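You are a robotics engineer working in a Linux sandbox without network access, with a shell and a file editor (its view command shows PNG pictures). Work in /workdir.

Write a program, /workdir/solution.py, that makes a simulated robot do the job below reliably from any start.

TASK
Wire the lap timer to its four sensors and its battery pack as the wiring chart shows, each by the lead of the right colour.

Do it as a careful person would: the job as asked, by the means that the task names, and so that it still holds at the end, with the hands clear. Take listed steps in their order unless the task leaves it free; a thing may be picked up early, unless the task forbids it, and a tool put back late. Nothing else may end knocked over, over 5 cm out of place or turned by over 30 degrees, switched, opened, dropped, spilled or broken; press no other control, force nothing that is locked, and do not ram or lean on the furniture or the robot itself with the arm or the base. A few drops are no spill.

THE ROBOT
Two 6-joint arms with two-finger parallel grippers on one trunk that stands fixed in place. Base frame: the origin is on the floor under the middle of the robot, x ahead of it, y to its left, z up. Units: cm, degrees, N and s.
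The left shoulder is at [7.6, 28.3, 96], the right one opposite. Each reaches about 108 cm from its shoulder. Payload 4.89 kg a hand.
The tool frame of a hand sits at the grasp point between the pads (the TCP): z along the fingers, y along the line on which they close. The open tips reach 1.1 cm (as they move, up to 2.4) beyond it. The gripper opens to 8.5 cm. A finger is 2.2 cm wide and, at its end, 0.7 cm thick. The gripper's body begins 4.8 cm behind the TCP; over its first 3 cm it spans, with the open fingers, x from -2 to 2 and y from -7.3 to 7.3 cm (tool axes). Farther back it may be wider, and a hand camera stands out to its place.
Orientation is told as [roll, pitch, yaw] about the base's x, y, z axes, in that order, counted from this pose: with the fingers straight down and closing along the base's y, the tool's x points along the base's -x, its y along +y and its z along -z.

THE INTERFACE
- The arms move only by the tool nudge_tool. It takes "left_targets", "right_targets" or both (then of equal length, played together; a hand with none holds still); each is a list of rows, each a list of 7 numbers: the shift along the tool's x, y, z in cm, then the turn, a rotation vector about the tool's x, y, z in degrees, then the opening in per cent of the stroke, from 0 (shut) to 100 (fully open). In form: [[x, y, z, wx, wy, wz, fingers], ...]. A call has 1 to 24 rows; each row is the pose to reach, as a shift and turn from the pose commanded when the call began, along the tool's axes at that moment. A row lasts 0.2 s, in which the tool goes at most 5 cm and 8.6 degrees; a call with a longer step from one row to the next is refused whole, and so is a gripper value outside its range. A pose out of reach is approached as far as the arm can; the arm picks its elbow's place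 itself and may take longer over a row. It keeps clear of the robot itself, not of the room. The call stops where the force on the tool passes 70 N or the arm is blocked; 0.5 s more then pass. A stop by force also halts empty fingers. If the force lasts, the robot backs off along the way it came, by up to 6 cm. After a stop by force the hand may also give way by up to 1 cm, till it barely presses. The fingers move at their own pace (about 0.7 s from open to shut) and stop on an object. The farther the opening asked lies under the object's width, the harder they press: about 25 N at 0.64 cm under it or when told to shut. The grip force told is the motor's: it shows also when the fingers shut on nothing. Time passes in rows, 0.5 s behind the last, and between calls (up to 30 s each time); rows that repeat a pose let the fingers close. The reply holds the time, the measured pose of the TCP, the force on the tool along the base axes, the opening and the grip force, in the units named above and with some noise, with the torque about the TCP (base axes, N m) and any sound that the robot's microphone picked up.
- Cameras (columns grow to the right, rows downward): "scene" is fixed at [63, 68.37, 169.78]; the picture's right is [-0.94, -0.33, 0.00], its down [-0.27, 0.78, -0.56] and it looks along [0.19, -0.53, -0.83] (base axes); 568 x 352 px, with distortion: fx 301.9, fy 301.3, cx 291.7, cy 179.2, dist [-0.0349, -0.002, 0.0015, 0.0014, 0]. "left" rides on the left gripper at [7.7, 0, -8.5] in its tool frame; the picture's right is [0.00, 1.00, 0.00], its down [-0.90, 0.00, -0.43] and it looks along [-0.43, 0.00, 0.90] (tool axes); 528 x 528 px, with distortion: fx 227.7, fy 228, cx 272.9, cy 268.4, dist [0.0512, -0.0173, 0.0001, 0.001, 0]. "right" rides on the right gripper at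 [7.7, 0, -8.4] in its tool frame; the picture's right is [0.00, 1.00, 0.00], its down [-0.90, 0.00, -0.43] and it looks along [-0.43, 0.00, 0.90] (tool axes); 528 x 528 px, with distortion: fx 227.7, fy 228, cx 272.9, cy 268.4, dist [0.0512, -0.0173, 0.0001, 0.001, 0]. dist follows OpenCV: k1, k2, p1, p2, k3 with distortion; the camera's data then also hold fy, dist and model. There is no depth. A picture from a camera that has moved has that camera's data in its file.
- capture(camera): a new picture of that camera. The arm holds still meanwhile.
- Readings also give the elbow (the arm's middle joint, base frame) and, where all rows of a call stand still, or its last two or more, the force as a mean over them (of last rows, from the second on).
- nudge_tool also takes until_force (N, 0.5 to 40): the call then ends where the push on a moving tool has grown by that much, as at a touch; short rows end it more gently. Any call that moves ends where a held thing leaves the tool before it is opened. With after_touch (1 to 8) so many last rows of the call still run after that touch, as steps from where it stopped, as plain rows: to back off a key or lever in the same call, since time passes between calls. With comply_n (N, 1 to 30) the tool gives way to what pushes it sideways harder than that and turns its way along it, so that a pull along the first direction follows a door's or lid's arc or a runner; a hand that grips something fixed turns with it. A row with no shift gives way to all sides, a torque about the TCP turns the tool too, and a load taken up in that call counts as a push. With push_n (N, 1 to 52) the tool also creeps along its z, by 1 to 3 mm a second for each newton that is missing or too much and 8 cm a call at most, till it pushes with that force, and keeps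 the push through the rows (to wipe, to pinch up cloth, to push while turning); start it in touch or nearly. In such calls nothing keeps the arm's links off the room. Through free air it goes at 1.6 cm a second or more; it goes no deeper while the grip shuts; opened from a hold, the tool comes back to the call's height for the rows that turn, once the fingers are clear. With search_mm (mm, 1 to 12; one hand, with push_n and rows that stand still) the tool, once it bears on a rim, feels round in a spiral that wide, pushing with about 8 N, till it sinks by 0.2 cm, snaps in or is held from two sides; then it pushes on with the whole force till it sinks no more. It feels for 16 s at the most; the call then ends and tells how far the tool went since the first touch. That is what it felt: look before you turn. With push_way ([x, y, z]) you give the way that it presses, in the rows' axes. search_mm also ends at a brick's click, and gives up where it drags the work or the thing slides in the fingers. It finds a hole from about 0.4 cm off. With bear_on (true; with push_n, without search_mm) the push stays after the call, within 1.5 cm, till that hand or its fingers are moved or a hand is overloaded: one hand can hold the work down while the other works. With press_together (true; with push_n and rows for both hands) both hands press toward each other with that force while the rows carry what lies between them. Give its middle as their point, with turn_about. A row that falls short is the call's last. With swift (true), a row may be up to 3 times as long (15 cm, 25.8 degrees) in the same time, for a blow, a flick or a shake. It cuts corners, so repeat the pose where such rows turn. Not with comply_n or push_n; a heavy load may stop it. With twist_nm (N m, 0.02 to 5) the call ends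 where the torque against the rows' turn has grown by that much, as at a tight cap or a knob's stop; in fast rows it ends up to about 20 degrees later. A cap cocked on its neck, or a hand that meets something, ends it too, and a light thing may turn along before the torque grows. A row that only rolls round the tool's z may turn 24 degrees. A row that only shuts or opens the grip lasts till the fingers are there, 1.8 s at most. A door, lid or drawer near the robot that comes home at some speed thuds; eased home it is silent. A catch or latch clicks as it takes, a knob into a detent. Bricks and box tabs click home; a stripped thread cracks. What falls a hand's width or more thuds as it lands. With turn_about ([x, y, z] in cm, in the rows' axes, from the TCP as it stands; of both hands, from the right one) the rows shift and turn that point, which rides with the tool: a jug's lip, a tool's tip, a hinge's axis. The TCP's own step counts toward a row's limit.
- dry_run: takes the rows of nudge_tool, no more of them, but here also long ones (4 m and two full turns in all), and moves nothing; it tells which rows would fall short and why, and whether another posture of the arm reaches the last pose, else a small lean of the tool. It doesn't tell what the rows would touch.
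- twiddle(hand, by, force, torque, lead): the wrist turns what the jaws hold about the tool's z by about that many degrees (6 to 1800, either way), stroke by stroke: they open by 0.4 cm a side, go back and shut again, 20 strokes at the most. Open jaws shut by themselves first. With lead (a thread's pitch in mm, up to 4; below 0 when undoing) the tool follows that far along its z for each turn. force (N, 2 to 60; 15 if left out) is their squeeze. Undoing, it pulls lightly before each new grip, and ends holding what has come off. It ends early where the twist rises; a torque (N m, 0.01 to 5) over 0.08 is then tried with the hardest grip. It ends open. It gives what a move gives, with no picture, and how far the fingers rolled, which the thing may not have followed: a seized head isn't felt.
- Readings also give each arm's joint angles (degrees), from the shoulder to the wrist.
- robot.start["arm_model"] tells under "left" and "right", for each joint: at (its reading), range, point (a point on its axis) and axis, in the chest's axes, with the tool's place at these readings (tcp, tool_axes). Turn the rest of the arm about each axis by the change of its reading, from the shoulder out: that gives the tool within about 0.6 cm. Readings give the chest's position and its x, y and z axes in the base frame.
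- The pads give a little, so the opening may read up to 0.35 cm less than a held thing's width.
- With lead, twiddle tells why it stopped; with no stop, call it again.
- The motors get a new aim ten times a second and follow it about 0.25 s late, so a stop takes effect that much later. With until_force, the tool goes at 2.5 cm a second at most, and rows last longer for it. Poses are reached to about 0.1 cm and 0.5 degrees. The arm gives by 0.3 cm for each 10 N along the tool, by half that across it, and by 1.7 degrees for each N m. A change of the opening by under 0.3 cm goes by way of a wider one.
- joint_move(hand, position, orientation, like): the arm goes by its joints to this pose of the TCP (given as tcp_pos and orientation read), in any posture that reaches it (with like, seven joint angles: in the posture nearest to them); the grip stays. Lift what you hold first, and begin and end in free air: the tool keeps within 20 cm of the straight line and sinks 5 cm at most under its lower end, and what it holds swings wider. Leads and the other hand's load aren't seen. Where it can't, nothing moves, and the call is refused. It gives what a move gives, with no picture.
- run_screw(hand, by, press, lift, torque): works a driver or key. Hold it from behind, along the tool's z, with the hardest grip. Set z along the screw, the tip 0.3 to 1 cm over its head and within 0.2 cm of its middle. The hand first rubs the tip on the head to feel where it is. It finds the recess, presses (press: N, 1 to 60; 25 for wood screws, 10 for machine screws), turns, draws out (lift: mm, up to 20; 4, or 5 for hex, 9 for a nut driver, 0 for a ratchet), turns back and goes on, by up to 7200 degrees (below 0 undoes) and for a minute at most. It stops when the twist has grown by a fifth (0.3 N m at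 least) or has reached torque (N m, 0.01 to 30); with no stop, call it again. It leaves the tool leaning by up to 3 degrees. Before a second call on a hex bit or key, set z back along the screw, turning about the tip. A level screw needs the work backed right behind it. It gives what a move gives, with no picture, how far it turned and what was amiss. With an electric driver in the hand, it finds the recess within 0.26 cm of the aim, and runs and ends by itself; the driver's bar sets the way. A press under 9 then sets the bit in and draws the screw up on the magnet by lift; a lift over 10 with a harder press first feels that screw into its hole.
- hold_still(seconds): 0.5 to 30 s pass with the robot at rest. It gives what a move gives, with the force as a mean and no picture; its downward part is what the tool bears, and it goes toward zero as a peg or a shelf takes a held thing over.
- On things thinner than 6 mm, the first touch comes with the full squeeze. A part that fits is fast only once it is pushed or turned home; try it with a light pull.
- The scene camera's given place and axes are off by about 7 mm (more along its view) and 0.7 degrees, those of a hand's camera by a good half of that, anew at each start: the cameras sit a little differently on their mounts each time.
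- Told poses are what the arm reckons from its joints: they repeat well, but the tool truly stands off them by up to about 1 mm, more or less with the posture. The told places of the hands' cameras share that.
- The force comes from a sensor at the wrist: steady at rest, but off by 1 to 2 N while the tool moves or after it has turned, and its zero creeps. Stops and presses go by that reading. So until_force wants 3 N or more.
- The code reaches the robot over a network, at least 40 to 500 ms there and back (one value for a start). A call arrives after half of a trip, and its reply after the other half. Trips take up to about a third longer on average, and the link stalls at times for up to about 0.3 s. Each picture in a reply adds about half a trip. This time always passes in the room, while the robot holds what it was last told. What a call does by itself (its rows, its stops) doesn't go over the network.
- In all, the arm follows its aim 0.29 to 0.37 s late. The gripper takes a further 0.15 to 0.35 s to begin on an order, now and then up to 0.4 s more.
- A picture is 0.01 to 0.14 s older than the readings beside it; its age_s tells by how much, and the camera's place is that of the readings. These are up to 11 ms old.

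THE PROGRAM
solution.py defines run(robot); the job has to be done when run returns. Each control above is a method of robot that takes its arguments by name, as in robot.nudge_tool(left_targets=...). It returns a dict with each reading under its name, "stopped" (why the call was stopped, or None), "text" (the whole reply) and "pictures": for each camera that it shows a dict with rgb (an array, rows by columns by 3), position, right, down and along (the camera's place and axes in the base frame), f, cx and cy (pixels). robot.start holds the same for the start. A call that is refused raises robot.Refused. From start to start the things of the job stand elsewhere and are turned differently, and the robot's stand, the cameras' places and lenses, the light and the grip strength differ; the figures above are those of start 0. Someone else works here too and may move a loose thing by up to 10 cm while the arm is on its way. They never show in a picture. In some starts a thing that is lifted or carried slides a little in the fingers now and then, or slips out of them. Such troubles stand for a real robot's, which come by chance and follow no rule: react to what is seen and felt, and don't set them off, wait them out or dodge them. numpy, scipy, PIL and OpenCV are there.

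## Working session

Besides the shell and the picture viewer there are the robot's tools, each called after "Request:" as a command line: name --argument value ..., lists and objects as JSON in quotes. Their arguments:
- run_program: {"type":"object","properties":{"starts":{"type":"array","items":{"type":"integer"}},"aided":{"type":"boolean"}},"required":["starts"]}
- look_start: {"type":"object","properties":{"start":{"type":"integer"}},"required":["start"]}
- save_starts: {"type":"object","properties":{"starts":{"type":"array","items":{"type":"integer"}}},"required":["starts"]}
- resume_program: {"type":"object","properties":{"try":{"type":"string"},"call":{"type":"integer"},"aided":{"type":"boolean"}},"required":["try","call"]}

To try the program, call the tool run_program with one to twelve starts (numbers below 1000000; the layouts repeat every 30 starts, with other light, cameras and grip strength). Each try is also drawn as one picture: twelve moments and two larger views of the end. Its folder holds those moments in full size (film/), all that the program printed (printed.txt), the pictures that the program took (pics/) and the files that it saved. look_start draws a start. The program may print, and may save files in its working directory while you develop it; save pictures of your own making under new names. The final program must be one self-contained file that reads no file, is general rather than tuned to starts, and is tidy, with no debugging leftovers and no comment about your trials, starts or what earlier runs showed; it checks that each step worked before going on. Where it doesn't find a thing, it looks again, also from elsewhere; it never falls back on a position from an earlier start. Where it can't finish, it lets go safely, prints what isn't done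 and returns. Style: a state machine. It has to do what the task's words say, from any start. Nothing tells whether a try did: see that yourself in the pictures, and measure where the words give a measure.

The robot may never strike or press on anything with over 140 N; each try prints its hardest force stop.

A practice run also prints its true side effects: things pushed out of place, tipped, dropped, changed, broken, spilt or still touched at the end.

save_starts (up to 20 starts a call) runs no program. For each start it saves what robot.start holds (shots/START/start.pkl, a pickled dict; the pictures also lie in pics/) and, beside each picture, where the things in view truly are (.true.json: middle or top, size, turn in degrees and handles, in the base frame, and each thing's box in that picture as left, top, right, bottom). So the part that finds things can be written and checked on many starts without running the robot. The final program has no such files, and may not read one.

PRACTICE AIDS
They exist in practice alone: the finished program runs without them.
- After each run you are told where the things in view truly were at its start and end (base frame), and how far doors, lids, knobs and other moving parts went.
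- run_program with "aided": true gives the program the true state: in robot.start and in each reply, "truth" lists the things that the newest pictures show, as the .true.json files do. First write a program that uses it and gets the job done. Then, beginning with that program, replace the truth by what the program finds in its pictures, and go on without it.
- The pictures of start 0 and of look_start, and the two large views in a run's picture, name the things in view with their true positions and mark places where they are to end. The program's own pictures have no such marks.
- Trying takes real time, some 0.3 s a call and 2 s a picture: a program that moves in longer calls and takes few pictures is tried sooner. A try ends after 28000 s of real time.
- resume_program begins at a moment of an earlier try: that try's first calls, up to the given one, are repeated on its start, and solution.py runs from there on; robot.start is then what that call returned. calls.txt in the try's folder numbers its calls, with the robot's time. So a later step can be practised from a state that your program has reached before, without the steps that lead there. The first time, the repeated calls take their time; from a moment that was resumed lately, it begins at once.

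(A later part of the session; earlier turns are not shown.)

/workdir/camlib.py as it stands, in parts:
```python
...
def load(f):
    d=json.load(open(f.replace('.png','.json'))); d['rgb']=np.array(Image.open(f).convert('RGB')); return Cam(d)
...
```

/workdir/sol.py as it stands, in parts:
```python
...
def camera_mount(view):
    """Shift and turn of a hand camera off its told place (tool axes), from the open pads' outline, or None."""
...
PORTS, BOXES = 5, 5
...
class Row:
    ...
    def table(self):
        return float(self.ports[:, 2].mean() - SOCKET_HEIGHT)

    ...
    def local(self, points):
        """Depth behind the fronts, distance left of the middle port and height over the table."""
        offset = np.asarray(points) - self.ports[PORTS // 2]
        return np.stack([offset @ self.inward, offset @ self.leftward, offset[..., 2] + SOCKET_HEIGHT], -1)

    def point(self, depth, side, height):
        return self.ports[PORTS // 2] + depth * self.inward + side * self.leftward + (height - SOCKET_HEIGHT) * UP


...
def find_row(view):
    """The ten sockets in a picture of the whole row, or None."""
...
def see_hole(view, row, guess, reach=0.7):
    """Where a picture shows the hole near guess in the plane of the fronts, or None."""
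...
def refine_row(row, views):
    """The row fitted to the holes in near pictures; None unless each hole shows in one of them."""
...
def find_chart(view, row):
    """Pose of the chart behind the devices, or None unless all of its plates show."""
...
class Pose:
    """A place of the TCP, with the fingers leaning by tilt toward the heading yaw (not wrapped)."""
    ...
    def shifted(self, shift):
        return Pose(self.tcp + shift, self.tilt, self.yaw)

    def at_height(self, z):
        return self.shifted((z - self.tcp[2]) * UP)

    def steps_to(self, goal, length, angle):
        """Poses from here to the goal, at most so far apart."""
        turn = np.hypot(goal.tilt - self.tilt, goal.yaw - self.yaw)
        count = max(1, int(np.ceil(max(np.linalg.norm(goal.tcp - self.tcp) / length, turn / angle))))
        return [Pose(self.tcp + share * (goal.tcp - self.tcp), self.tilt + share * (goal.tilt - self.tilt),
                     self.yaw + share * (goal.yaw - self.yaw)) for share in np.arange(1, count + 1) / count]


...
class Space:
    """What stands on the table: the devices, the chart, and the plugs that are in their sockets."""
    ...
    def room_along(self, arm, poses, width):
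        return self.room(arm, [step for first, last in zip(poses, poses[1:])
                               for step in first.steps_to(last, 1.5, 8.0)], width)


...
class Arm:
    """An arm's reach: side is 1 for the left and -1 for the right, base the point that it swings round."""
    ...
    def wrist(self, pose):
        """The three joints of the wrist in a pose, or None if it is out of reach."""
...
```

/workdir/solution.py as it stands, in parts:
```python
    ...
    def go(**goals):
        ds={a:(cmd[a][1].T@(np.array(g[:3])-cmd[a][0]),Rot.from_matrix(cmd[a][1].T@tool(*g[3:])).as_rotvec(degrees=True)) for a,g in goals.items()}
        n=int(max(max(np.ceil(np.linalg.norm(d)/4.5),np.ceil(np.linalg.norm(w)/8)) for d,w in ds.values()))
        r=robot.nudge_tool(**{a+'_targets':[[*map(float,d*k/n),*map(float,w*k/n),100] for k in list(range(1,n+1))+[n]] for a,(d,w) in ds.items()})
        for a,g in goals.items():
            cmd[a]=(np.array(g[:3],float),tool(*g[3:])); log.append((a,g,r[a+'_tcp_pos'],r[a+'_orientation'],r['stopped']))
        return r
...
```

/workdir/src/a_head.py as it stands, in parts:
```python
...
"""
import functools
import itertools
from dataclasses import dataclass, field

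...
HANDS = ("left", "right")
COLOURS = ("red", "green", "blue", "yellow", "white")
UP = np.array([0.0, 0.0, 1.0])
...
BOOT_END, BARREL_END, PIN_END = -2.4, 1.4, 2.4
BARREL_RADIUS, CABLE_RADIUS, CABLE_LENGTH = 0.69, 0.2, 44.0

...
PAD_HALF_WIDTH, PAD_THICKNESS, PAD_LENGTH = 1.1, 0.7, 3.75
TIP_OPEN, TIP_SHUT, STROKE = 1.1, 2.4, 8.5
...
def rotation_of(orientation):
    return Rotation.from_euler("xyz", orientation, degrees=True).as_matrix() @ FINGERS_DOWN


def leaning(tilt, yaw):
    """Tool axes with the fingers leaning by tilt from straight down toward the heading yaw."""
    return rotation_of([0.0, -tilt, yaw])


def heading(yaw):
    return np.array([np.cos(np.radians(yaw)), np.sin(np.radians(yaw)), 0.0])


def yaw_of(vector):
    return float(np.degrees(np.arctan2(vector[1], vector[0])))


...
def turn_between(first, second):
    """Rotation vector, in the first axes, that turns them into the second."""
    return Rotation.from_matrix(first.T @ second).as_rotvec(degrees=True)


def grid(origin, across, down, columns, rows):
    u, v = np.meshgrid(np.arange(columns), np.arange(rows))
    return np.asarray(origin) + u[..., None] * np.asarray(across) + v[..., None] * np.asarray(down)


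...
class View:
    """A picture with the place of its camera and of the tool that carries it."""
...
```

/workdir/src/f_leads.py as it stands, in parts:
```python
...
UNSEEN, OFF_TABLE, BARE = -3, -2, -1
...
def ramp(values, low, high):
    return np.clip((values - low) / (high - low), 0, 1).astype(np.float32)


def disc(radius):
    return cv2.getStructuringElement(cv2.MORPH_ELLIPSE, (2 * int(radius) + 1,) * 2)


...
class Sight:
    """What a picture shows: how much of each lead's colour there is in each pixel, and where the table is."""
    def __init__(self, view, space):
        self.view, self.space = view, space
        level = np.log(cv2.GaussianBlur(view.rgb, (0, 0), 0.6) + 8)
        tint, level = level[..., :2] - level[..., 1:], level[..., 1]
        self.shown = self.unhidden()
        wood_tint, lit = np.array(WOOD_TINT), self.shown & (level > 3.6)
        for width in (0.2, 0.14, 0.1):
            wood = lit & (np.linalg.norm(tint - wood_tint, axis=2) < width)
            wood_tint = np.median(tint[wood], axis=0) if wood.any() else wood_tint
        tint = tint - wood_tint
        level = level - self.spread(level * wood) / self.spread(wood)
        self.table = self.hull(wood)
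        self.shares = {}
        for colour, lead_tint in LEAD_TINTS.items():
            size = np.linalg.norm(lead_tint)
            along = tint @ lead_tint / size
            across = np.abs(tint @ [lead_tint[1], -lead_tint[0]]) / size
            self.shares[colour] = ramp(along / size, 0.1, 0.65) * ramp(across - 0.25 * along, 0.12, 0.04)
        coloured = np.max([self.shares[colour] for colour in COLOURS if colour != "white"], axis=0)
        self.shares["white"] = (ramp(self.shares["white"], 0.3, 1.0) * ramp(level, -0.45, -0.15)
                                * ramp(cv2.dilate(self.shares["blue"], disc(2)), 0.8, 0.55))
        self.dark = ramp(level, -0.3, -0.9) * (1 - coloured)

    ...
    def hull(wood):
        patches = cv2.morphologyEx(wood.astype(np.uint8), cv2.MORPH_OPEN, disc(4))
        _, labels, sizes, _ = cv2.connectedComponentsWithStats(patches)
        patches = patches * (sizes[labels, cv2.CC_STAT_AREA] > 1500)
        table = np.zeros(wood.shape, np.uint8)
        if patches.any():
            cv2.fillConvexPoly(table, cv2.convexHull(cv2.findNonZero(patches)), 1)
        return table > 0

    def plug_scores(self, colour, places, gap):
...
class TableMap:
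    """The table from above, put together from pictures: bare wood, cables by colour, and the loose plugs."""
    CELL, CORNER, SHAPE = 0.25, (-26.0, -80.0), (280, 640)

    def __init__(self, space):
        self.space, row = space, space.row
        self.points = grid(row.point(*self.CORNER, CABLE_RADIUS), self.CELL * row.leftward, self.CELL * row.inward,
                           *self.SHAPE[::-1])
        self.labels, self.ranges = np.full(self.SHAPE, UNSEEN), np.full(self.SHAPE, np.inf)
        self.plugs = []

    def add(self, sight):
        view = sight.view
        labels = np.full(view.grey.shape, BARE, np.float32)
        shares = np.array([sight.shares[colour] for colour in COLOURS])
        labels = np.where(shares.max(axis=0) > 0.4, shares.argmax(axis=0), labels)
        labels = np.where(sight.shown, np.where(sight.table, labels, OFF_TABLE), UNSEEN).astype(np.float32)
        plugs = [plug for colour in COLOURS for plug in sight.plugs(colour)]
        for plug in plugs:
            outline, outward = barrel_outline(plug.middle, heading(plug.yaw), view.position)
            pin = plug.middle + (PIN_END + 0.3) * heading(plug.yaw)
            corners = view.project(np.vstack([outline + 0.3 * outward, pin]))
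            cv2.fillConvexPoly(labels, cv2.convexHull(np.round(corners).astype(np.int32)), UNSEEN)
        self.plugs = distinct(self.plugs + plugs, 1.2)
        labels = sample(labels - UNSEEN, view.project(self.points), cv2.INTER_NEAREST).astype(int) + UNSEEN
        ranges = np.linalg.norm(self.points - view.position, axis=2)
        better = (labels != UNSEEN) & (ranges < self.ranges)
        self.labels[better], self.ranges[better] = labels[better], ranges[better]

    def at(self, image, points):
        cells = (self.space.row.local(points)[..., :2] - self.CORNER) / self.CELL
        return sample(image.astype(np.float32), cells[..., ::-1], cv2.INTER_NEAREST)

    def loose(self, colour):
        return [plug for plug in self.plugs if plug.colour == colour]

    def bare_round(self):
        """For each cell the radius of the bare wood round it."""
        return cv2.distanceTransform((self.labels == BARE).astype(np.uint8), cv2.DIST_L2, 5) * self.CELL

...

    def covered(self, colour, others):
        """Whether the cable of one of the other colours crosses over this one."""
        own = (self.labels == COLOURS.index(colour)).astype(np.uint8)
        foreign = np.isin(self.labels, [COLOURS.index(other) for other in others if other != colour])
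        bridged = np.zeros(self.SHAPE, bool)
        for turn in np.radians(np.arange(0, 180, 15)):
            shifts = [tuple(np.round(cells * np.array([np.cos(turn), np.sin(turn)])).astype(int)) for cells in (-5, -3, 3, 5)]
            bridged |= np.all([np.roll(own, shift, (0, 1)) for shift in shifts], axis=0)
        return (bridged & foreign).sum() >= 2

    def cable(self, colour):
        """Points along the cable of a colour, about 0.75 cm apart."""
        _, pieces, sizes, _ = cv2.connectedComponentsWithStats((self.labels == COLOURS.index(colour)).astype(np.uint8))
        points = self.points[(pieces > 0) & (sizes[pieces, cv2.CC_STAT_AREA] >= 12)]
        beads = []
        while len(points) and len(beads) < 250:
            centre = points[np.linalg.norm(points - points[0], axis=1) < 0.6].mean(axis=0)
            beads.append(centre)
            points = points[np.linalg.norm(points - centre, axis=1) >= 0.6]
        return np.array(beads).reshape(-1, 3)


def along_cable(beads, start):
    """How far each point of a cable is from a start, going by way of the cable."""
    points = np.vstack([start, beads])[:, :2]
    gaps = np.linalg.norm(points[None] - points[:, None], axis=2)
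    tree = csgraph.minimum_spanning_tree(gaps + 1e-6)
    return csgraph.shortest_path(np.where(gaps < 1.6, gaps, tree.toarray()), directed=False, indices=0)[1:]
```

View /workdir/tmp/a.png

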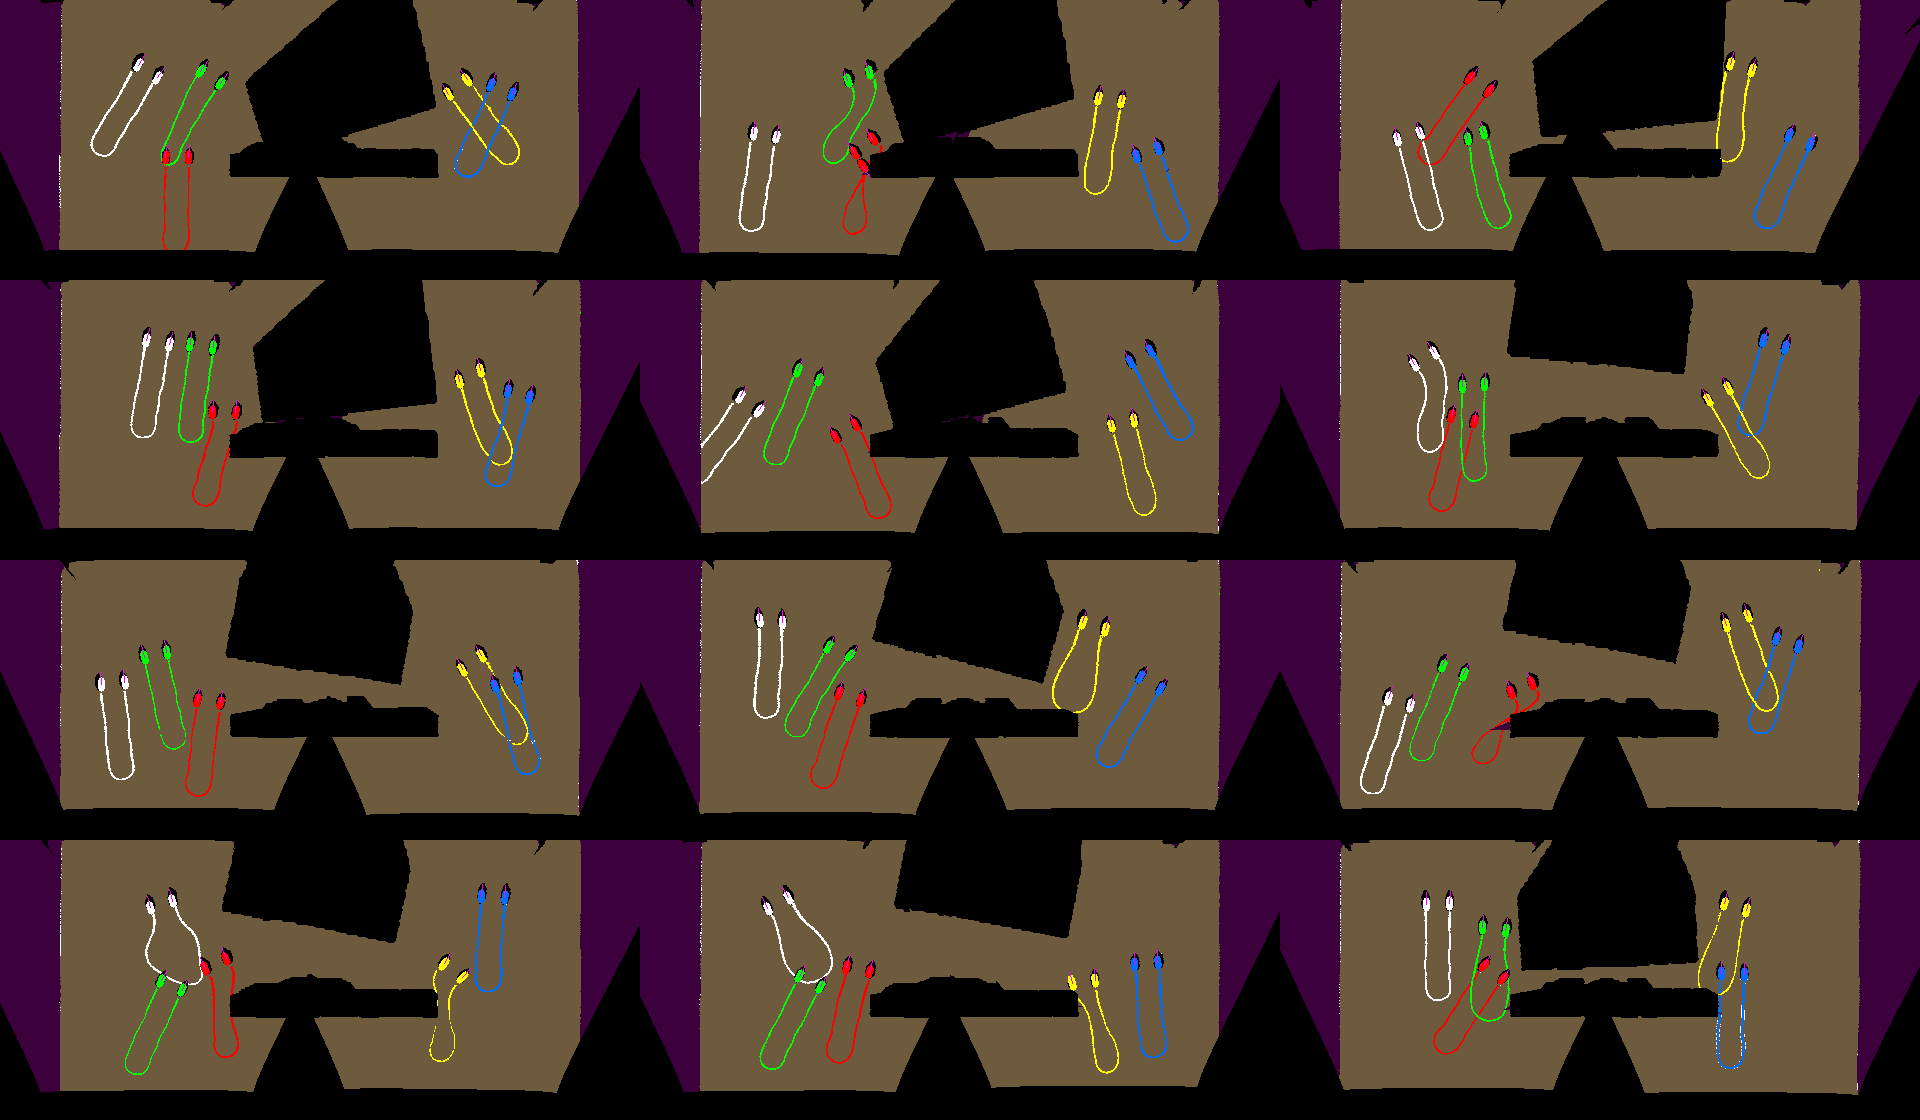

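```bash
cd /workdir && python3 - <<'E'
s=open('src/f_leads.py').read()
s=s.replace('''        self.shares["white"] = (ramp(self.shares["white"], 0.3, 1.0) * ramp(level, -0.45, -0.15)
                                * ramp(cv2.dilate(self.shares["blue"], disc(2)), 0.8, 0.55))''',
'''        blue_fringe = ramp(cv2.dilate(self.shares["blue"], disc(4)), 0.5, 0.7) * ramp(level, 0.15, 0.02)
        self.shares["white"] = ramp(self.shares["white"], 0.3, 1.0) * ramp(level, -0.45, -0.15) * (1 - blue_fringe)''')
s=s.replace("        return table > 0\n","        return cv2.erode(table, disc(3)) > 0\n")
s=s.replace("(280, 640)","(280, 680)")
a=s.index("    def covered("); b=s.index("    def cable(")
open('tmp/covered.txt','w').write(s[a:b])
s=s[:a]+s[b:]
s=s.replace('''        labels = np.full(view.grey.shape, BARE, np.float32)
''','').replace("shares.argmax(axis=0), labels)","shares.argmax(axis=0), BARE)")
open('src/f_leads.py','w').write(s)
s=open('src/a_head.py').read()
s=s.replace("0.69, 0.2, 44.0","0.69, 0.2, 48.0").replace("CABLE_LENGTH","LEAD_LENGTH")
open('src/a_head.py','w').write(s)
E
cat > src/g_arms.py <<'E'
# ---------------------------------------------------------------- moving a hand

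class Hand:
    """One arm with its gripper and camera. It keeps the commanded pose, from which the rows are counted."""

    def __init__(self, robot, name):
        self.robot, self.name, self.reading = robot, name, robot.start
        base = np.add(robot.start["chest position"], robot.start["arm_model"][name]["point"][0])
        self.arm = Arm(1 if name == "left" else -1, base)
        self.opening, self.mounts = STROKE, []
        self.settle()

    @property
    def tcp(self):
        return np.array(self.reading[self.name + "_tcp_pos"], float)

    @property
    def measured_axes(self):
        return rotation_of(self.reading[self.name + "_orientation"])

    @property
    def width(self):
        return float(self.reading[self.name + "_width"])

    def heard(self, sound):
        return any(sound in line for line in self.reading["text"].splitlines() if "heard" in line)

    def settle(self):
        """Count from where the hand is, after a move that did not end where it was told to."""
        self.axes = self.measured_axes
        yaw = yaw_of(self.axes[:, 1]) - 90
        tilt = np.degrees(np.arctan2(self.axes[:, 2] @ heading(yaw), -self.axes[2, 2]))
        self.pose = self.arm.pose(self.tcp, float(tilt), yaw)

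    def play(self, poses, guard=None):
        """Go through the poses, one a row; False if the hand is stopped or falls short."""
        options = {"until_force": guard} if guard else {}
        percent = 100.0 * self.opening / STROKE
        for first in range(0, len(poses), 20):
            part = poses[first:first + 20]
            rows = [[*map(float, (pose.tcp - self.pose.tcp) @ self.axes), *map(float, turn_between(self.axes, pose.axes)),
                     percent] for pose in part]
            self.reading = self.robot.nudge_tool(**{self.name + "_targets": rows}, **options)
            self.pose, self.axes = part[-1], part[-1].axes
            short = (np.linalg.norm(self.tcp - self.pose.tcp) > 0.8
                     or np.linalg.norm(turn_between(self.axes, self.measured_axes)) > 4)
            if self.reading["stopped"] or short:
                self.settle()
                return False
        return True

    def move(self, *goals, step=4.0, guard=None):
        """Go through the goals in straight lines, pausing at each so that no corner is cut."""
        poses = []
        for start, goal in zip((self.pose,) + goals, goals):
            poses += start.steps_to(goal, step, 7.5) + [goal]
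        return self.play(poses, guard)

    def grip(self, opening):
        self.opening = opening
        self.play([self.pose] * 2)

    def look(self):
        picture = self.robot.capture(camera=self.name)["pictures"][self.name]
        if len(self.mounts) < 5 and self.width > STROKE - 0.2:
            mount = camera_mount(View(picture, self.tcp, self.measured_axes, self.width))
            self.mounts += [] if mount is None else [mount]
        mount = np.median(self.mounts, axis=0) if self.mounts else np.zeros(6)
        return View(picture, self.tcp, self.measured_axes, self.width, mount)
E
cat > src/h_plan.py <<'E'
# ---------------------------------------------------------------- planning

HOVER, TRAVEL_HEIGHT, LANE = 5.0, 19.0, -11.5
INSERT_TILTS, OTHER_TILTS = (20, 25, 15, 30, 10, 35), (0, 40)
FINGER_CLEARANCE = 0.13


@dataclass
class Grasp:
    """A way to take a plug, or its cable at some distance (trail) from it, and where to bring it."""
    hand: Hand
    pose: Pose
    opening: float
    colour: str
    point: np.ndarray
    cost: float
    plug: Plug = None
    backward: bool = False
    trail: float = 0.0
    socket: int = None
    spot: Pose = None

    @property
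    def hover(self):
        return self.pose.shifted(HOVER * UP)


def grasp_pose(arm, point, table, tilt, yaw):
    """The pose in which the fingers stand on the table on both sides of a barrel's middle."""
    axes = leaning(tilt, yaw)
    front, back = axes @ [-PAD_HALF_WIDTH, 0, TIP_SHUT], axes @ [PAD_HALF_WIDTH, 0, TIP_SHUT]
    tcp = point + 0.8 * heading(yaw) - front
    return arm.pose(np.r_[tcp[:2], table - back[2]], tilt, yaw)


def cable_pose(arm, point, table, tilt, yaw):
    """The pose in which the lowest corners of the fingers stand on both sides of a point of a cable."""
    tcp = np.r_[point[:2], table] - leaning(tilt, yaw) @ [PAD_HALF_WIDTH * min(tilt / 15, 1), 0, TIP_SHUT]
    return arm.pose(tcp, tilt, yaw)


class Planner:
    """Chooses grasps, places to lay a plug down, and routes."""

    def __init__(self, space, hands):
        self.space, self.row, self.hands = space, space.row, hands

    def insert_pose(self, hand, tilt, socket, gap):
        """About where a hand is when it holds a plug's pin so far before a socket."""
        middle = self.row.sockets[socket] - (PIN_END + gap) * self.row.inward
        return grasp_pose(hand.arm, middle, middle[2] - BARREL_RADIUS, tilt, self.row.yaw)

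    def reaches(self, hand, tilt, socket):
        return tilt in INSERT_TILTS and hand.arm.wrist(self.insert_pose(hand, tilt, socket, -2.0)) is not None

    def can_stand(self, hand, pose, opening):
        return self.space.room(hand.arm, [pose, pose.shifted(HOVER / 2 * UP), pose.shifted(HOVER * UP)], opening) > 0.3

    def plug_grasps(self, table, plug, sockets, hands):
        """The ways to take a plug, each with the nearest of the sockets if the hand can bring it there."""
        socket = min(sockets, key=lambda index: np.linalg.norm(self.row.sockets[index] - plug.middle))
        grasps = []
        for opening in (2.9, 2.2):
            clutter = table.clutter(plug.middle, plug.yaw, BARREL_RADIUS + 0.15, opening / 2 + PAD_THICKNESS + 0.2)
            for hand, tilt, backward in itertools.product(hands, INSERT_TILTS + OTHER_TILTS, (False, True)):
                pose = grasp_pose(hand.arm, plug.middle, self.row.table, tilt, plug.yaw + 180 * backward)
                if self.can_stand(hand, pose, opening):
                    direct = not backward and self.reaches(hand, tilt, socket)
                    cost = (min(clutter, 8) + 3 * (not direct) + backward + abs(tilt - 20) / 20 + 0.5 * (opening < 2.5)
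                            + 0.3 * (hand.arm.side * plug.middle[1] < 0))
                    grasps.append(Grasp(hand, pose, opening, plug.colour, plug.middle, cost, plug, backward,
                                        socket=socket if direct else None))
        return sorted(grasps, key=lambda grasp: grasp.cost)

    def cable_grasps(self, table, colour, end):
        """The ways to take a cable, the nearest to the end that is to be moved first."""
        beads = table.cable(colour)
        trails = along_cable(beads, end)
        for index in np.argsort(trails):
            bead = beads[index]
            near = beads[np.linalg.norm(beads - bead, axis=1) < 1.9]
            if len(near) < 4 or any(np.linalg.norm(plug.middle - bead) < 4.2 for plug in table.plugs):
                continue
            yaw = yaw_of(np.linalg.svd(near - near.mean(axis=0))[2][0])
            if table.clutter(bead, yaw, 0.7, 2.2) > 0.5:
                continue
            for tilt, turn, hand in itertools.product((0, 15, 30), (0, 180), self.hands):
                pose = cable_pose(hand.arm, bead, self.row.table, tilt, yaw + turn)
                if self.can_stand(hand, pose, 2.6):
                    yield Grasp(hand, pose, 2.6, colour, bead, 10.0, trail=float(trails[index]))

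    def lane_spots(self, table, anchor, slack):
        """Bare places before the row, within the slack of a socket that holds the lead, with their bare radius."""
        spots = grid(self.row.point(-15, -60, 0), 1.5 * self.row.inward, 1.5 * self.row.leftward, 7, 81).reshape(-1, 3)
        if anchor is not None:
            spots = spots[np.linalg.norm(spots - anchor, axis=1) < slack]
        return spots, table.at(table.bare_round(), spots)

    def relay_spot(self, table, grasp, sockets, anchor):
        """Where to lay a plug so that a hand can take it from there to its socket; None if nowhere."""
        socket = min(sockets, key=lambda index: np.linalg.norm(self.row.sockets[index] - grasp.point))
        takers = [(hand, tilt) for hand in self.hands for tilt in INSERT_TILTS if self.reaches(hand, tilt, socket)]
        spots, bare = self.lane_spots(table, anchor, LEAD_LENGTH - 12)
        costs = 2 * (4 - np.minimum(bare, 4)) + 0.02 * np.linalg.norm(spots - grasp.point, axis=1)
        for index, turn in itertools.product(np.argsort(costs), (0, 45, -45, 90, -90)):
            yaw = self.row.yaw + turn
            pose = grasp_pose(grasp.hand.arm, spots[index], self.row.table, grasp.pose.tilt, yaw + 180 * grasp.backward)
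            if self.can_stand(grasp.hand, pose, 4.0) and any(all(
                    self.can_stand(hand, grasp_pose(hand.arm, spots[index] + shift * self.row.leftward, self.row.table,
                                                    tilt, yaw), 4.0) for shift in (-3, 3)) for hand, tilt in takers):
                return pose
        return None

    def tug_spot(self, table, grasp, end, anchor):
        """Where to pull a cable so that the plug at its end comes to lie in the open; None if nowhere."""
        spots, bare = self.lane_spots(table, anchor, LEAD_LENGTH - 6 - grasp.trail)
        spans = np.linalg.norm(end - spots, axis=1, keepdims=True)
        ends = spots + (end - spots) * np.minimum(grasp.trail / np.maximum(spans, 0.1), 1)
        costs = (10 - np.minimum(self.space.distance(ends), 10) + 3 - np.minimum(table.at(table.bare_round(), ends), 3)
                 + 1.5 - np.minimum(bare, 1.5) + 0.02 * np.linalg.norm(spots - grasp.point, axis=1))
        for index, turn in itertools.product(np.argsort(costs), (0, 40, -40)):
            pose = cable_pose(grasp.hand.arm, spots[index], self.row.table, grasp.pose.tilt, grasp.pose.yaw + turn)
            if np.linalg.norm(ends[index] - end) > 6 and self.can_stand(grasp.hand, pose, 4.0):
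                return pose
        return None

    def in_lane(self, pose):
        return pose.shifted((LANE - self.row.local(pose.tcp)[0]) * self.row.inward)

    def best_route(self, hand, routes, width, margin):
        """The first of the routes that leaves the margin, else the roomiest that touches nothing; or None."""
        best, most = None, 0.0
        for route in routes:
            room = self.space.room_along(hand.arm, [hand.pose] + route, width)
            if room > most:
                best, most = route, room
            if room >= margin:
                break
        return best

    def travel_route(self, hand, goal, width):
        """Poses that bring an empty hand to the goal over the devices and round the chart."""
        height = self.row.table + TRAVEL_HEIGHT
        first, last = (pose.at_height(max(pose.tcp[2], height)) for pose in (hand.pose, goal))
        back = [pose.shifted(-6 * self.row.inward) for pose in (first, last)]
        lane = [self.in_lane(pose) for pose in (first, last)]
        middles = [[first, last], [first, back[1]], [back[0], last], back, [first, lane[1]], [lane[0], last],
                   [first] + lane + [last], [back[0]] + lane + [back[1]]]
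        ends = self.space.room(hand.arm, [hand.pose, goal], width)
        return self.best_route(hand, [middle + [goal] for middle in middles], width, min(1.5, ends - 0.2))

    def carry_route(self, hand, goal):
        """Poses that bring a lead low round the row's end and along the lane before it, to end over the goal."""
        outward = np.sign(self.row.local(hand.pose.tcp)[1]) * self.row.leftward
        routes = []
        for height, aside, turn_early in itertools.product((8.5, 11.0, 15.0), (0, 5, 10, 16), (True, False)):
            lifted = hand.pose.at_height(max(hand.pose.tcp[2], self.row.table + height))
            out = lifted.shifted(aside * outward)
            front = self.in_lane(out).at_height(self.row.table + min(height, 11.0))
            if turn_early:
                front = Pose(front.tcp, goal.tilt, goal.yaw)
            routes.append([lifted, out, front, self.in_lane(goal).at_height(front.tcp[2]), goal.at_height(self.row.table + 8.5)])
        return self.best_route(hand, routes, 1.4, min(2.0, self.space.room(hand.arm, [hand.pose], 1.4) - 0.1))
E
cat > src/i_job.py <<'E'
# ---------------------------------------------------------------- the job

class State(enum.Enum):
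    FIND_DEVICES = enum.auto()
    READ_CHART = enum.auto()
    SURVEY = enum.auto()
    CHOOSE = enum.auto()
    APPROACH = enum.auto()
    PICK = enum.auto()
    CARRY = enum.auto()
    INSERT = enum.auto()
    LAY_DOWN = enum.auto()
    LET_GO = enum.auto()
    INSPECT = enum.auto()
    FINISH = enum.auto()
    DONE = enum.auto()


class Job:
    """The state machine. Each state is the method of its name, and returns the next state."""
    TRIES_PER_LEAD, PUSHES, INSPECTIONS = 14, 4, 4

    def __init__(self, robot):
        self.hands = self.left, self.right = [Hand(robot, name) for name in HANDS]
        self.hand = self.left
        self.row = self.space = self.planner = self.wiring = self.table = self.grasp = self.held = None
        self.label_views, self.failed_at = [], []
        self.tries = dict.fromkeys(COLOURS, 0)
        self.colour, self.inspections = None, 0

    def run(self):
        state = State.FIND_DEVICES
        while state is not State.DONE:
            state = getattr(self, state.name.lower())()

    # ------------------------------------------------------------ looking

    def other(self, hand):
        return self.right if hand is self.left else self.left

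    def rest_pose(self, hand):
        return Pose(hand.arm.base + [58.0, 6.0 * hand.arm.side, 4.0], 15.0, 0.0)

    def look_ahead(self, tcp, tilt):
        """A picture from the free air before the devices, with the other hand out of the way."""
        hand = self.left if tcp[1] > -16 else self.right
        for mover, goal in ((self.other(hand), self.rest_pose(self.other(hand))), (hand, Pose(np.array(tcp), tilt, 0.0))):
            if np.linalg.norm(mover.pose.tcp - goal.tcp) > 1:
                mover.move(goal)
        return hand.look()

    def travel(self, hand, goal, opening=STROKE):
        """Bring an empty hand to a pose; whether it got there."""
        if np.linalg.norm(hand.pose.tcp - goal.tcp) < 0.1 and abs(hand.pose.tilt - goal.tilt) < 1:
            return True
        for width in (opening, min(opening, 2.2)):
            route = self.planner.travel_route(hand, goal, width)
            if route:
                hand.opening = width
                return hand.move(*route)
        return False

    def post(self, hand):
        """Where a hand waits and overlooks its side of the table."""
        side = self.row.local(hand.arm.base)[1]
        poses = [Pose(self.row.point(depth, side, 24), 0.0, self.row.yaw) for depth in (3, -2, -8)]
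        return next((pose for pose in poses if self.space.room(hand.arm, [pose], STROKE) > 3), poses[-1])

    def look_from(self, hand, pose):
        """A picture from a pose, or None if the hand cannot go there."""
        if self.space.room(hand.arm, [pose], STROKE) < 1.5:
            return None
        self.travel(self.other(hand), self.post(self.other(hand)))
        return hand.look() if self.travel(hand, pose) else None

    def add_look(self, hand, pose):
        view = self.look_from(hand, pose)
        if view is not None:
            self.table.add(Sight(view, self.space))

    def search(self, colour):
        """Look from further places, the nearest to the lead's cable first, till its loose plugs are seen."""
        places = []
        for hand in self.hands:
            outer = self.row.local(hand.arm.base)[1]
            end = hand.arm.side * (hand.arm.side * self.row.local(self.row.boxes)[:, 1]).max()
            for depth, side, height, tilt, yaw in ((12, outer, 21, 22, 0), (10, outer + 12 * hand.arm.side, 21, 22, 0),
                                                   (6, end + 8 * hand.arm.side, 19, 0, -50 * hand.arm.side),
                                                   (-8, end, 19, 0, 0), (-12, outer, 19, 0, 0)):
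                places.append((hand, Pose(self.row.point(depth, side, height), tilt, self.row.yaw + yaw)))
        beads = self.table.cable(colour)
        if len(beads):
            places.sort(key=lambda place: np.linalg.norm(beads[:, :2] - place[1].tcp[:2], axis=1).min())
        for hand, pose in places[:5] if len(beads) else places:
            if len(self.table.loose(colour)) >= len(self.open_sockets(colour)):
                return
            self.add_look(hand, pose)

    def open_sockets(self, colour):
        return [socket for socket in self.wiring[colour] if socket not in self.space.plugged]

    # ------------------------------------------------------------ states

    def find_devices(self):
        for hand in (self.right, self.left):
            hand.move(self.rest_pose(hand))
            hand.look()
        for x, y, z in ((66, -6, 94), (66, 4, 94), (66, -15, 94), (60, -6, 97), (72, -6, 96)):
            row = find_row(self.look_ahead((x, y, z), 40.0))
            if row is None:
                continue
            sides = row.local(row.boxes)[:, 1]
            self.label_views = [self.look_ahead(row.point(-11, side, 12), 50.0)
                                for side in (sides.max() - 4, 0, sides.min() + 6)]
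            self.row = refine_row(row, self.label_views)
            if self.row is not None:
                return State.READ_CHART
        print("The lap timer and its five devices were not found.")
        return State.FINISH

    def read_chart(self):
        for depth, side, height in ((-13, -3, 34), (-13, 8, 34), (-13, -13, 34), (-20, -3, 36), (-8, -3, 38)):
            view = self.look_ahead(self.row.point(depth, side, height), 75.0)
            chart = find_chart(view, self.row)
            self.wiring = None if chart is None else read_chart(view, chart, self.label_views, self.row)
            if self.wiring is not None:
                self.space = Space(self.row, chart)
                self.planner = Planner(self.space, self.hands)
                self.hand = min(self.hands, key=lambda hand: abs(hand.pose.tcp[1]))
                return State.SURVEY
            for socket in self.row.sockets[[PORTS, PORTS // 2, -1]]:
                self.label_views.append(self.look_ahead(socket - 10 * self.row.inward + 9 * UP - side / 4 * self.row.leftward, 50.0))
        print("The wiring chart could not be read.")
        return State.FINISH

    def survey(self):
        self.table = TableMap(self.space)
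        self.add_look(self.hand, Pose(self.row.point(-5, -3, 24), 0.0, self.row.yaw))
        for hand in (self.hand, self.other(self.hand)):
            self.add_look(hand, self.post(hand))
        return State.CHOOSE

    def choose(self):
        """Go on with a lead that is begun; else take the one that has the farthest to go."""
        def distance(colour):
            beads = self.table.cable(colour)
            return min(np.linalg.norm((self.row.sockets[socket] - beads.mean(axis=0))[1:])
                       for socket in self.wiring[colour]) if len(beads) else 0.0

        colours = [colour for colour in COLOURS if self.open_sockets(colour) and self.tries[colour] < self.TRIES_PER_LEAD]
        if not colours:
            return State.INSPECT
        self.colour = min(colours, key=lambda colour: (self.tries[colour] // 7, len(self.open_sockets(colour)),
                                                       -distance(colour)))
        self.tries[self.colour] += 1
        self.search(self.colour)
        self.grasp = self.plug_grasp() or self.cable_grasp()
        return State.APPROACH if self.grasp else State.SURVEY

    def anchor(self):
        """The socket that already holds the lead in hand, or None."""
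        return next((self.row.sockets[socket] for socket in self.wiring[self.colour] if socket in self.space.plugged), None)

    def failures_near(self, point):
        return sum(np.linalg.norm((point - place)[:2]) < 2 for place in self.failed_at)

    def loose_plugs(self):
        return self.table.loose(self.colour)[:len(self.open_sockets(self.colour))]

    def plug_grasp(self):
        sockets = self.open_sockets(self.colour)
        grasps = [grasp for plug in self.loose_plugs() if self.failures_near(plug.middle) < 2
                  for grasp in self.planner.plug_grasps(self.table, plug, sockets, self.hands)[:3]]
        for grasp in sorted(grasps, key=lambda grasp: grasp.cost + 2 * self.failures_near(grasp.point)):
            if grasp.socket is None:
                grasp.spot = self.planner.relay_spot(self.table, grasp, sockets, self.anchor())
            if grasp.socket is not None or grasp.spot is not None:
                return grasp
        return None

    def cable_grasp(self):
        """A pull at the cable that brings a hidden, hemmed-in or distant plug into the open."""
        plugs, beads, anchor = self.loose_plugs(), self.table.cable(self.colour), self.anchor()
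        if len(beads) < 4:
            return None
        end = plugs[0].middle if plugs else beads[along_cable(beads, beads[0] if anchor is None else anchor).argmax()]
        grasps = (grasp for grasp in self.planner.cable_grasps(self.table, self.colour, end)
                  if not self.failures_near(grasp.point))
        for grasp in itertools.islice(grasps, 12):
            grasp.spot = self.planner.tug_spot(self.table, grasp, end, anchor)
            if grasp.spot is not None:
                return grasp
        return None

    def give_up_grasp(self, reason):
        print(f"{self.colour} lead: {reason}")
        self.failed_at.append(self.grasp.point)
        return State.LET_GO

    def approach(self):
        """Hover over the place of the grasp, and see from near that the lead still lies there."""
        self.hand = hand = self.grasp.hand
        self.travel(self.other(hand), self.post(self.other(hand)))
        for _ in range(3):
            if not self.travel(hand, self.grasp.hover, self.grasp.opening):
                return self.give_up_grasp("the hand did not get over it")
            near = TableMap(self.space)
            near.add(Sight(hand.look(), self.space))
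            grasp = self.seen_again(near)
            if grasp is None:
                return self.give_up_grasp("it is not where it was seen")
            shift = np.linalg.norm(grasp.point - self.grasp.point) + abs(grasp.pose.yaw - self.grasp.pose.yaw) / 15
            self.grasp = grasp
            if shift < 2.5:
                return State.PICK
        return self.give_up_grasp("it keeps shifting")

    def seen_again(self, near):
        """The grasp, set right by a near picture; None if that does not show the thing."""
        old = self.grasp
        if old.plug is None:
            beads = near.cable(self.colour)
            beads = beads[np.linalg.norm(beads - old.point, axis=1) < 1.3]
            if not len(beads):
                return None
            shift = (beads.mean(axis=0) - old.point) @ old.pose.axes[:, 1] * old.pose.axes[:, 1]
            return replace(old, pose=old.pose.shifted(shift), point=old.point + shift)
        plug = min(near.loose(self.colour), key=lambda plug: np.linalg.norm(plug.middle - old.point), default=None)
        if plug is None or np.linalg.norm(plug.middle - old.point) > 12:
            return None
        sockets = self.open_sockets(self.colour) if old.socket is None else [old.socket]
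        for grasp in self.planner.plug_grasps(near, plug, sockets, [self.hand]):
            if old.socket is not None and grasp.socket is not None:
                return grasp
            if old.socket is None and (grasp.pose.tilt, grasp.backward) == (old.pose.tilt, old.backward):
                return replace(grasp, spot=old.spot)
        return None

    def touch_down(self, pose):
        """Lower the hand onto the table at a pose; how much higher than that it met something, or None."""
        hand = self.hand
        if not hand.move(pose.at_height(hand.pose.tcp[2])):
            return None
        if hand.move(pose.shifted(1.0 * UP), step=0.5, guard=5.0):
            if hand.move(pose.shifted(-0.7 * UP), step=0.2, guard=3.5):
                return None
        return hand.pose.tcp[2] - pose.tcp[2]

    def pick(self):
        hand, grasp = self.hand, self.grasp
        hand.opening = grasp.opening
        height = self.touch_down(grasp.pose)
        if height is None or height > 0.75:
            return self.give_up_grasp("the fingers did not get down beside it")
        hand.move(hand.pose.shifted(FINGER_CLEARANCE * UP))
        hand.grip(0.0)
        if not self.holding():
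            return self.give_up_grasp(f"the fingers shut to {hand.width:.2f} cm")
        self.held = (grasp.point - hand.pose.tcp) @ hand.pose.axes * [1, 0, 1]
        return State.CARRY

    def holding(self):
        low, high = (1.1, 1.6) if self.grasp.plug else (0.1, 0.6)
        return low < self.hand.width < high

    def before_socket(self, hole, gap):
        """The pose that holds the pin so far before a hole."""
        pose = Pose(hole, self.grasp.pose.tilt, self.row.yaw)
        return pose.shifted(-(PIN_END + gap) * self.row.inward - pose.axes @ self.held)

    def carry(self):
        hand, grasp = self.hand, self.grasp
        inserting = grasp.socket is not None
        route = self.planner.carry_route(hand, self.before_socket(self.row.sockets[grasp.socket], 3.0) if inserting else grasp.spot)
        if route is None:
            return self.give_up_grasp("there is no room to carry it")
        if not hand.move(*route, step=2.0, guard=6.0) or not self.holding():
            return self.give_up_grasp("it caught on something" if self.holding() else "it slipped out of the fingers")
        return State.INSERT if inserting else State.LAY_DOWN

    def insert(self):
        hand, socket = self.hand, self.grasp.socket
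        hole = self.row.sockets[socket]
        for _ in range(self.PUSHES):
            if not hand.move(self.before_socket(hole - 0.5 * UP, 3.0), step=1.0, guard=6.0) or not self.holding():
                break
            view = hand.look()
            seen = see_hole(view, self.row, hole, 0.45)
            hole = hole if seen is None else seen
            self.note("aim", hole=hole - self.row.sockets[socket], seen=seen is not None)
            if hand.move(self.before_socket(hole, 2.5), self.before_socket(hole, 0.6), step=0.5, guard=6.0):
                hand.move(self.before_socket(hole, -1.8), step=0.16, guard=17.0)
            self.note("push", gap=(self.before_socket(hole, 0).tcp - hand.tcp) @ self.row.inward)
            if hand.heard("snap"):
                self.space.plugged[socket] = self.colour
                return State.LET_GO
            hand.move(hand.pose.shifted(-2 * self.row.inward), step=1.0)
        return self.give_up_grasp("its plug did not go into the socket")

    def note(self, *words, **values):
        pass

    def lay_down(self):
        if self.touch_down(self.grasp.spot) is not None:
            self.hand.move(self.hand.pose.shifted(0.1 * UP))
        return State.LET_GO

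    def let_go(self):
        """Open the fingers, as low as is safe if they still hold a loose lead, and lift them clear."""
        hand = self.hand
        if hand.opening == 0 and hand.width > 0.1 and self.grasp.socket not in self.space.plugged:
            if -8 < self.row.local(hand.pose.tcp)[0] < 0:
                hand.move(self.planner.in_lane(hand.pose), step=2.0, guard=6.0)
            low = hand.pose.at_height(self.grasp.pose.tcp[2])
            if hand.pose.tcp[2] > low.tcp[2] + 1 and self.planner.can_stand(hand, low, 2.2):
                self.touch_down(low)
        hand.grip(max(2.2, hand.opening))
        hand.move(hand.pose.at_height(max(hand.pose.tcp[2], self.row.table + 10)), step=1.5)
        return State.SURVEY

    def inspect(self):
        """Look at each socket from the front, and take up again what is not plugged in."""
        self.inspections += 1
        sides = self.row.local(self.row.boxes)[:, 1]
        for hand, side in ((self.left, sides.max() - 4), (self.left, 0), (self.right, sides.min() + 6)):
            view = self.look_from(hand, Pose(self.row.point(-11, side, 13), 45.0, self.row.yaw))
            self.hand = hand
            for socket in list(self.space.plugged) if view is not None else []:
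                if see_hole(view, self.row, self.row.sockets[socket], 0.35) is not None:
                    print(f"{self.space.plugged.pop(socket)} lead: a plug has come out")
        again = any(self.open_sockets(colour) and self.tries[colour] < self.TRIES_PER_LEAD for colour in COLOURS)
        return State.SURVEY if again and self.inspections < self.INSPECTIONS else State.FINISH

    def finish(self):
        for hand in self.hands:
            if self.planner is None:
                hand.move(self.rest_pose(hand))
            else:
                self.travel(hand, self.rest_pose(hand))
        undone = [colour for colour in COLOURS if self.wiring is None or self.open_sockets(colour)]
        print("Not done: the " + ", ".join(undone) + " lead(s)." if undone else "All five leads are plugged in.")
        return State.DONE


def run(robot):
    Job(robot).run()
E
python3 - <<'E'
s=open('/workdir/src/a_head.py').read()
s=s.replace("import functools","import enum\nimport functools").replace("import dataclass, field","import dataclass, replace")
open('/workdir/src/a_head.py','w').write(s)
E
cat > dev_tail.py <<'E'


# ================= development logging (not part of the final program)
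import pickle, time, traceback
np.set_printoptions(precision=2, suppress=True, linewidth=160)
class Spy:
    def __init__(self, robot):
        self.robot, self.start, self.log, self.n, self.time, self.truth = robot, robot.start, [], 0, 0.0, robot.start.get("truth")
        self.Refused = robot.Refused; self.state = ""
    def nudge_tool(self, **kw):
        self.n += 1
        r = self.robot.nudge_tool(**kw); self.time = r["time"]; self.last = r
        heard = [l for l in r["text"].splitlines() if "heard" in l]
        self.log.append(dict(n=self.n, state=self.state, kw=kw, reading={k: v for k, v in r.items() if k not in ("pictures", "truth")}))
        if heard or (r["stopped"] and self.state not in ("pick", "insert", "lay_down")): print("   ", self.n, self.state, r["stopped"], heard)
        return r
    def capture(self, camera):
        self.n += 1
        r = self.robot.capture(camera=camera); self.truth = r.get("truth")
        self.log.append(dict(n=self.n, state=self.state, arm=camera, pic=r["pictures"][camera], truth=self.truth,
                             reading={k: v for k, v in self.last.items() if k not in ("pictures", "truth")}))
        return r
class DevJob(Job):
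    def note(self, *words, **values):
        print("   ", self.spy.n, *words, {k: np.round(v, 2).tolist() for k, v in values.items()})
    def run(self):
        state, t0 = State.FIND_DEVICES, time.time()
        while state is not State.DONE:
            name = self.spy.state = state.name.lower(); k = len(self.spy.log)
            state = getattr(self, name)()
            g = self.grasp
            for e in self.spy.log[k:]:
                if "pic" in e: e.update(colour=self.colour, held=self.held, socket=g and g.socket, plugged=dict(self.space.plugged) if self.space else {}, tilt=g and g.pose.tilt)
            if name == "read_chart": print(self.wiring, self.row.ports[2], self.space and self.space.chart, [len(h.mounts) for h in self.hands])
            if name == "choose":
                print(self.spy.n, f"t={self.spy.time:.0f} wall={time.time() - t0:.0f}", self.colour, g and (g.hand.name, "plug" if g.plug else f"cable {g.trail:.0f}", g.point[:2], f"tilt {g.pose.tilt} yaw {g.pose.yaw:.0f} back {g.backward} cost {g.cost:.1f}", g.socket, g.spot and (g.spot.tcp[:2], round(g.spot.yaw))))
                self.maps.append((self.spy.n, self.table.labels.astype(np.int8), [(p.colour, p.middle, p.yaw, p.score) for p in self.table.plugs]))
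            if name == "pick": self.note("picked", w=self.hand.width, dz=self.hand.tcp[2] - g.pose.tcp[2], cost=g.cost, tilt=g.pose.tilt)
            if DEV_STOP(self, name): break
        print("end", self.spy.n, f"t={self.spy.time:.0f} wall={time.time() - t0:.0f}", self.tries)
def DEV_STOP(job, name): return False
def run(robot):
    spy = Spy(robot); job = DevJob(spy); job.spy = spy; job.maps = []
    try: job.run()
    except Exception: traceback.print_exc(); print(traceback.format_exc())
    finally:
        r = job.row
        pickle.dump(dict(log=spy.log, maps=job.maps, row=r and (r.ports, r.boxes, r.yaw), chart=job.space and job.space.chart, mounts={h.name: h.mounts for h in job.hands}), open("log.pkl", "wb"))
E
cat > mk.sh <<'E'
#!/bin/bash
# mk.sh dev | final
cd /workdir; python3 devlib.py x
if [ "$1" = dev ]; then cat dev_tail.py >> solution.py; fi
python3 -c "import ast;ast.parse(open('/workdir/solution.py').read())"; wc -l solution.py
E
chmod +x mk.sh; ./mk.sh dev
cat > t_plan.py <<'E'
from devlib import *
import time
np.set_printoptions(precision=1,suppress=True)
rows=pickle.load(open('tmp/rows.pkl','rb')); charts=pickle.load(open('tmp/charts.pkl','rb'))
class R: start=pickle.load(open('shots/0/start.pkl','rb'))
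for s in SURVEY:
    sh=survey(s)['shots']; off,row=rows[s]; sp=S.Space(row,np.array(charts[s],float))
    m=S.TableMap(sp)
    for x in sh[:4]: m.add(S.Sight(view(x,off[x['arm']]),sp))
    j=S.Job(R); j.row,j.space,j.table=row,sp,m; j.planner=S.Planner(sp,j.hands); j.wiring=dict(blue=(0,5),red=(1,7),white=(2,6),green=(3,9),yellow=(4,8))
    o=[]
    for c in S.COLOURS:
        j.colour=c; t0=time.time(); g=j.plug_grasp() or j.cable_grasp()
        if g is None: o.append(c+' NONE'); continue
        h=g.hand; h.pose=j.post(h); r1=j.planner.travel_route(h,g.hover,g.opening); h.pose=g.pose; j.grasp=g; j.held=(g.point-g.pose.tcp)@g.pose.axes
        r2=j.planner.carry_route(h,g.spot or j.before_socket(row.sockets[g.socket],3))
        o.append(f"{c[0]}:{h.name[0]} {'P' if g.plug else 'C%d'%g.trail} t{g.pose.tilt} c{g.cost:.1f} s{g.socket}{'' if r1 else ' NOTRAVEL'}{'' if r2 else ' NOCARRY'} {time.time()-t0:.1f}s")
    print(s,' | '.join(o))
E
python3 t_plan.py
```

```text
1394 solution.py
1 r:l P t20 c0.5 s1 0.1s | g:l P t30 c0.5 s3 0.1s | b:r P t20 c0.0 s0 0.1s | y:r P t30 c0.5 s8 0.1s | w:l P t30 c0.5 s6 0.0s
2 r:l P t15 c6.3 sNone 0.1s | g:l C9 t15 c10.0 sNone 0.1s | b:r P t20 c0.0 s0 0.1s | y:r P t20 c0.0 s8 0.1s | w:l P t20 c0.0 s6 0.1s
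5 r:l P t25 c0.2 s1 0.0s | g:l P t20 c0.0 s3 0.0s | b:r P t20 c0.0 s0 0.1s | y:r C12 t30 c10.0 sNone 0.1s | w:l P t20 c0.0 s6 0.1s
6 r:l P t20 c3.2 s1 0.1s | g:l P t40 c4.0 sNone 0.0s | b:r P t20 c0.0 s0 0.0s | y:r P t20 c0.0 s8 0.0s | w:l P t35 c0.8 s6 0.0s
8 r:l P t20 c0.0 s1 0.1s | g:l P t20 c0.0 s3 0.1s | b:r P t25 c0.2 s0 0.1s | y:r P t20 c0.0 s8 0.1s | w:l P t20 c0.0 s6 0.1s
12 r:l P t20 c0.3 s1 0.1s | g:l P t20 c0.0 s3 0.1s | b:r P t35 c0.8 s0 0.1s | y:r P t20 c0.0 s8 0.1s | w:l P t25 c0.4 s6 0.1s
14 r:l P t20 c0.0 s1 0.1s | g:l P t20 c0.0 s3 0.1s | b:r P t20 c0.0 s0 0.1s | y:r P t20 c0.0 s8 0.0s | w:l P t20 c0.0 s6 0.0s
17 r:l P t20 c0.0 s1 0.1s | g:l P t20 c0.0 s3 0.0s | b:r P t20 c0.0 s0 0.1s | y:r C30 t30 c10.0 sNone NOCARRY 0.1s | w:l P t35 c0.8 s6 0.0s
22 r:l P t0 c5.0 sNone 0.1s | g:l P t20 c0.0 s3 0.1s | b:r P t20 c0.0 s0 0.0s | y:r P t35 c0.8 s8 0.0s | w:l P t20 c0.0 s6 0.1s
23 r:l P t15 c2.8 s1 0.0s | g:l P t20 c0.4 s3 0.1s | b:r C17 t0 c10.0 sNone 0.0s | y:r P t10 c4.5 sNone 0.1s | w:l P t35 c0.8 s6 0.0s
24 r:l P t20 c0.0 s1 0.1s | g:l P t20 c2.6 s3 0.1s | b:r P t20 c0.0 s0 0.1s | y:r P t0 c4.0 sNone 0.1s | w:l P t35 c0.8 s6 0.0s
27 r:l P t20 c2.8 s1 0.0s | g:l P t20 c0.0 s3 0.0s | b:r P t20 c0.5 s0 0.0s | yellow NONE | w:l P t35 c0.8 s6 0.0s
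```

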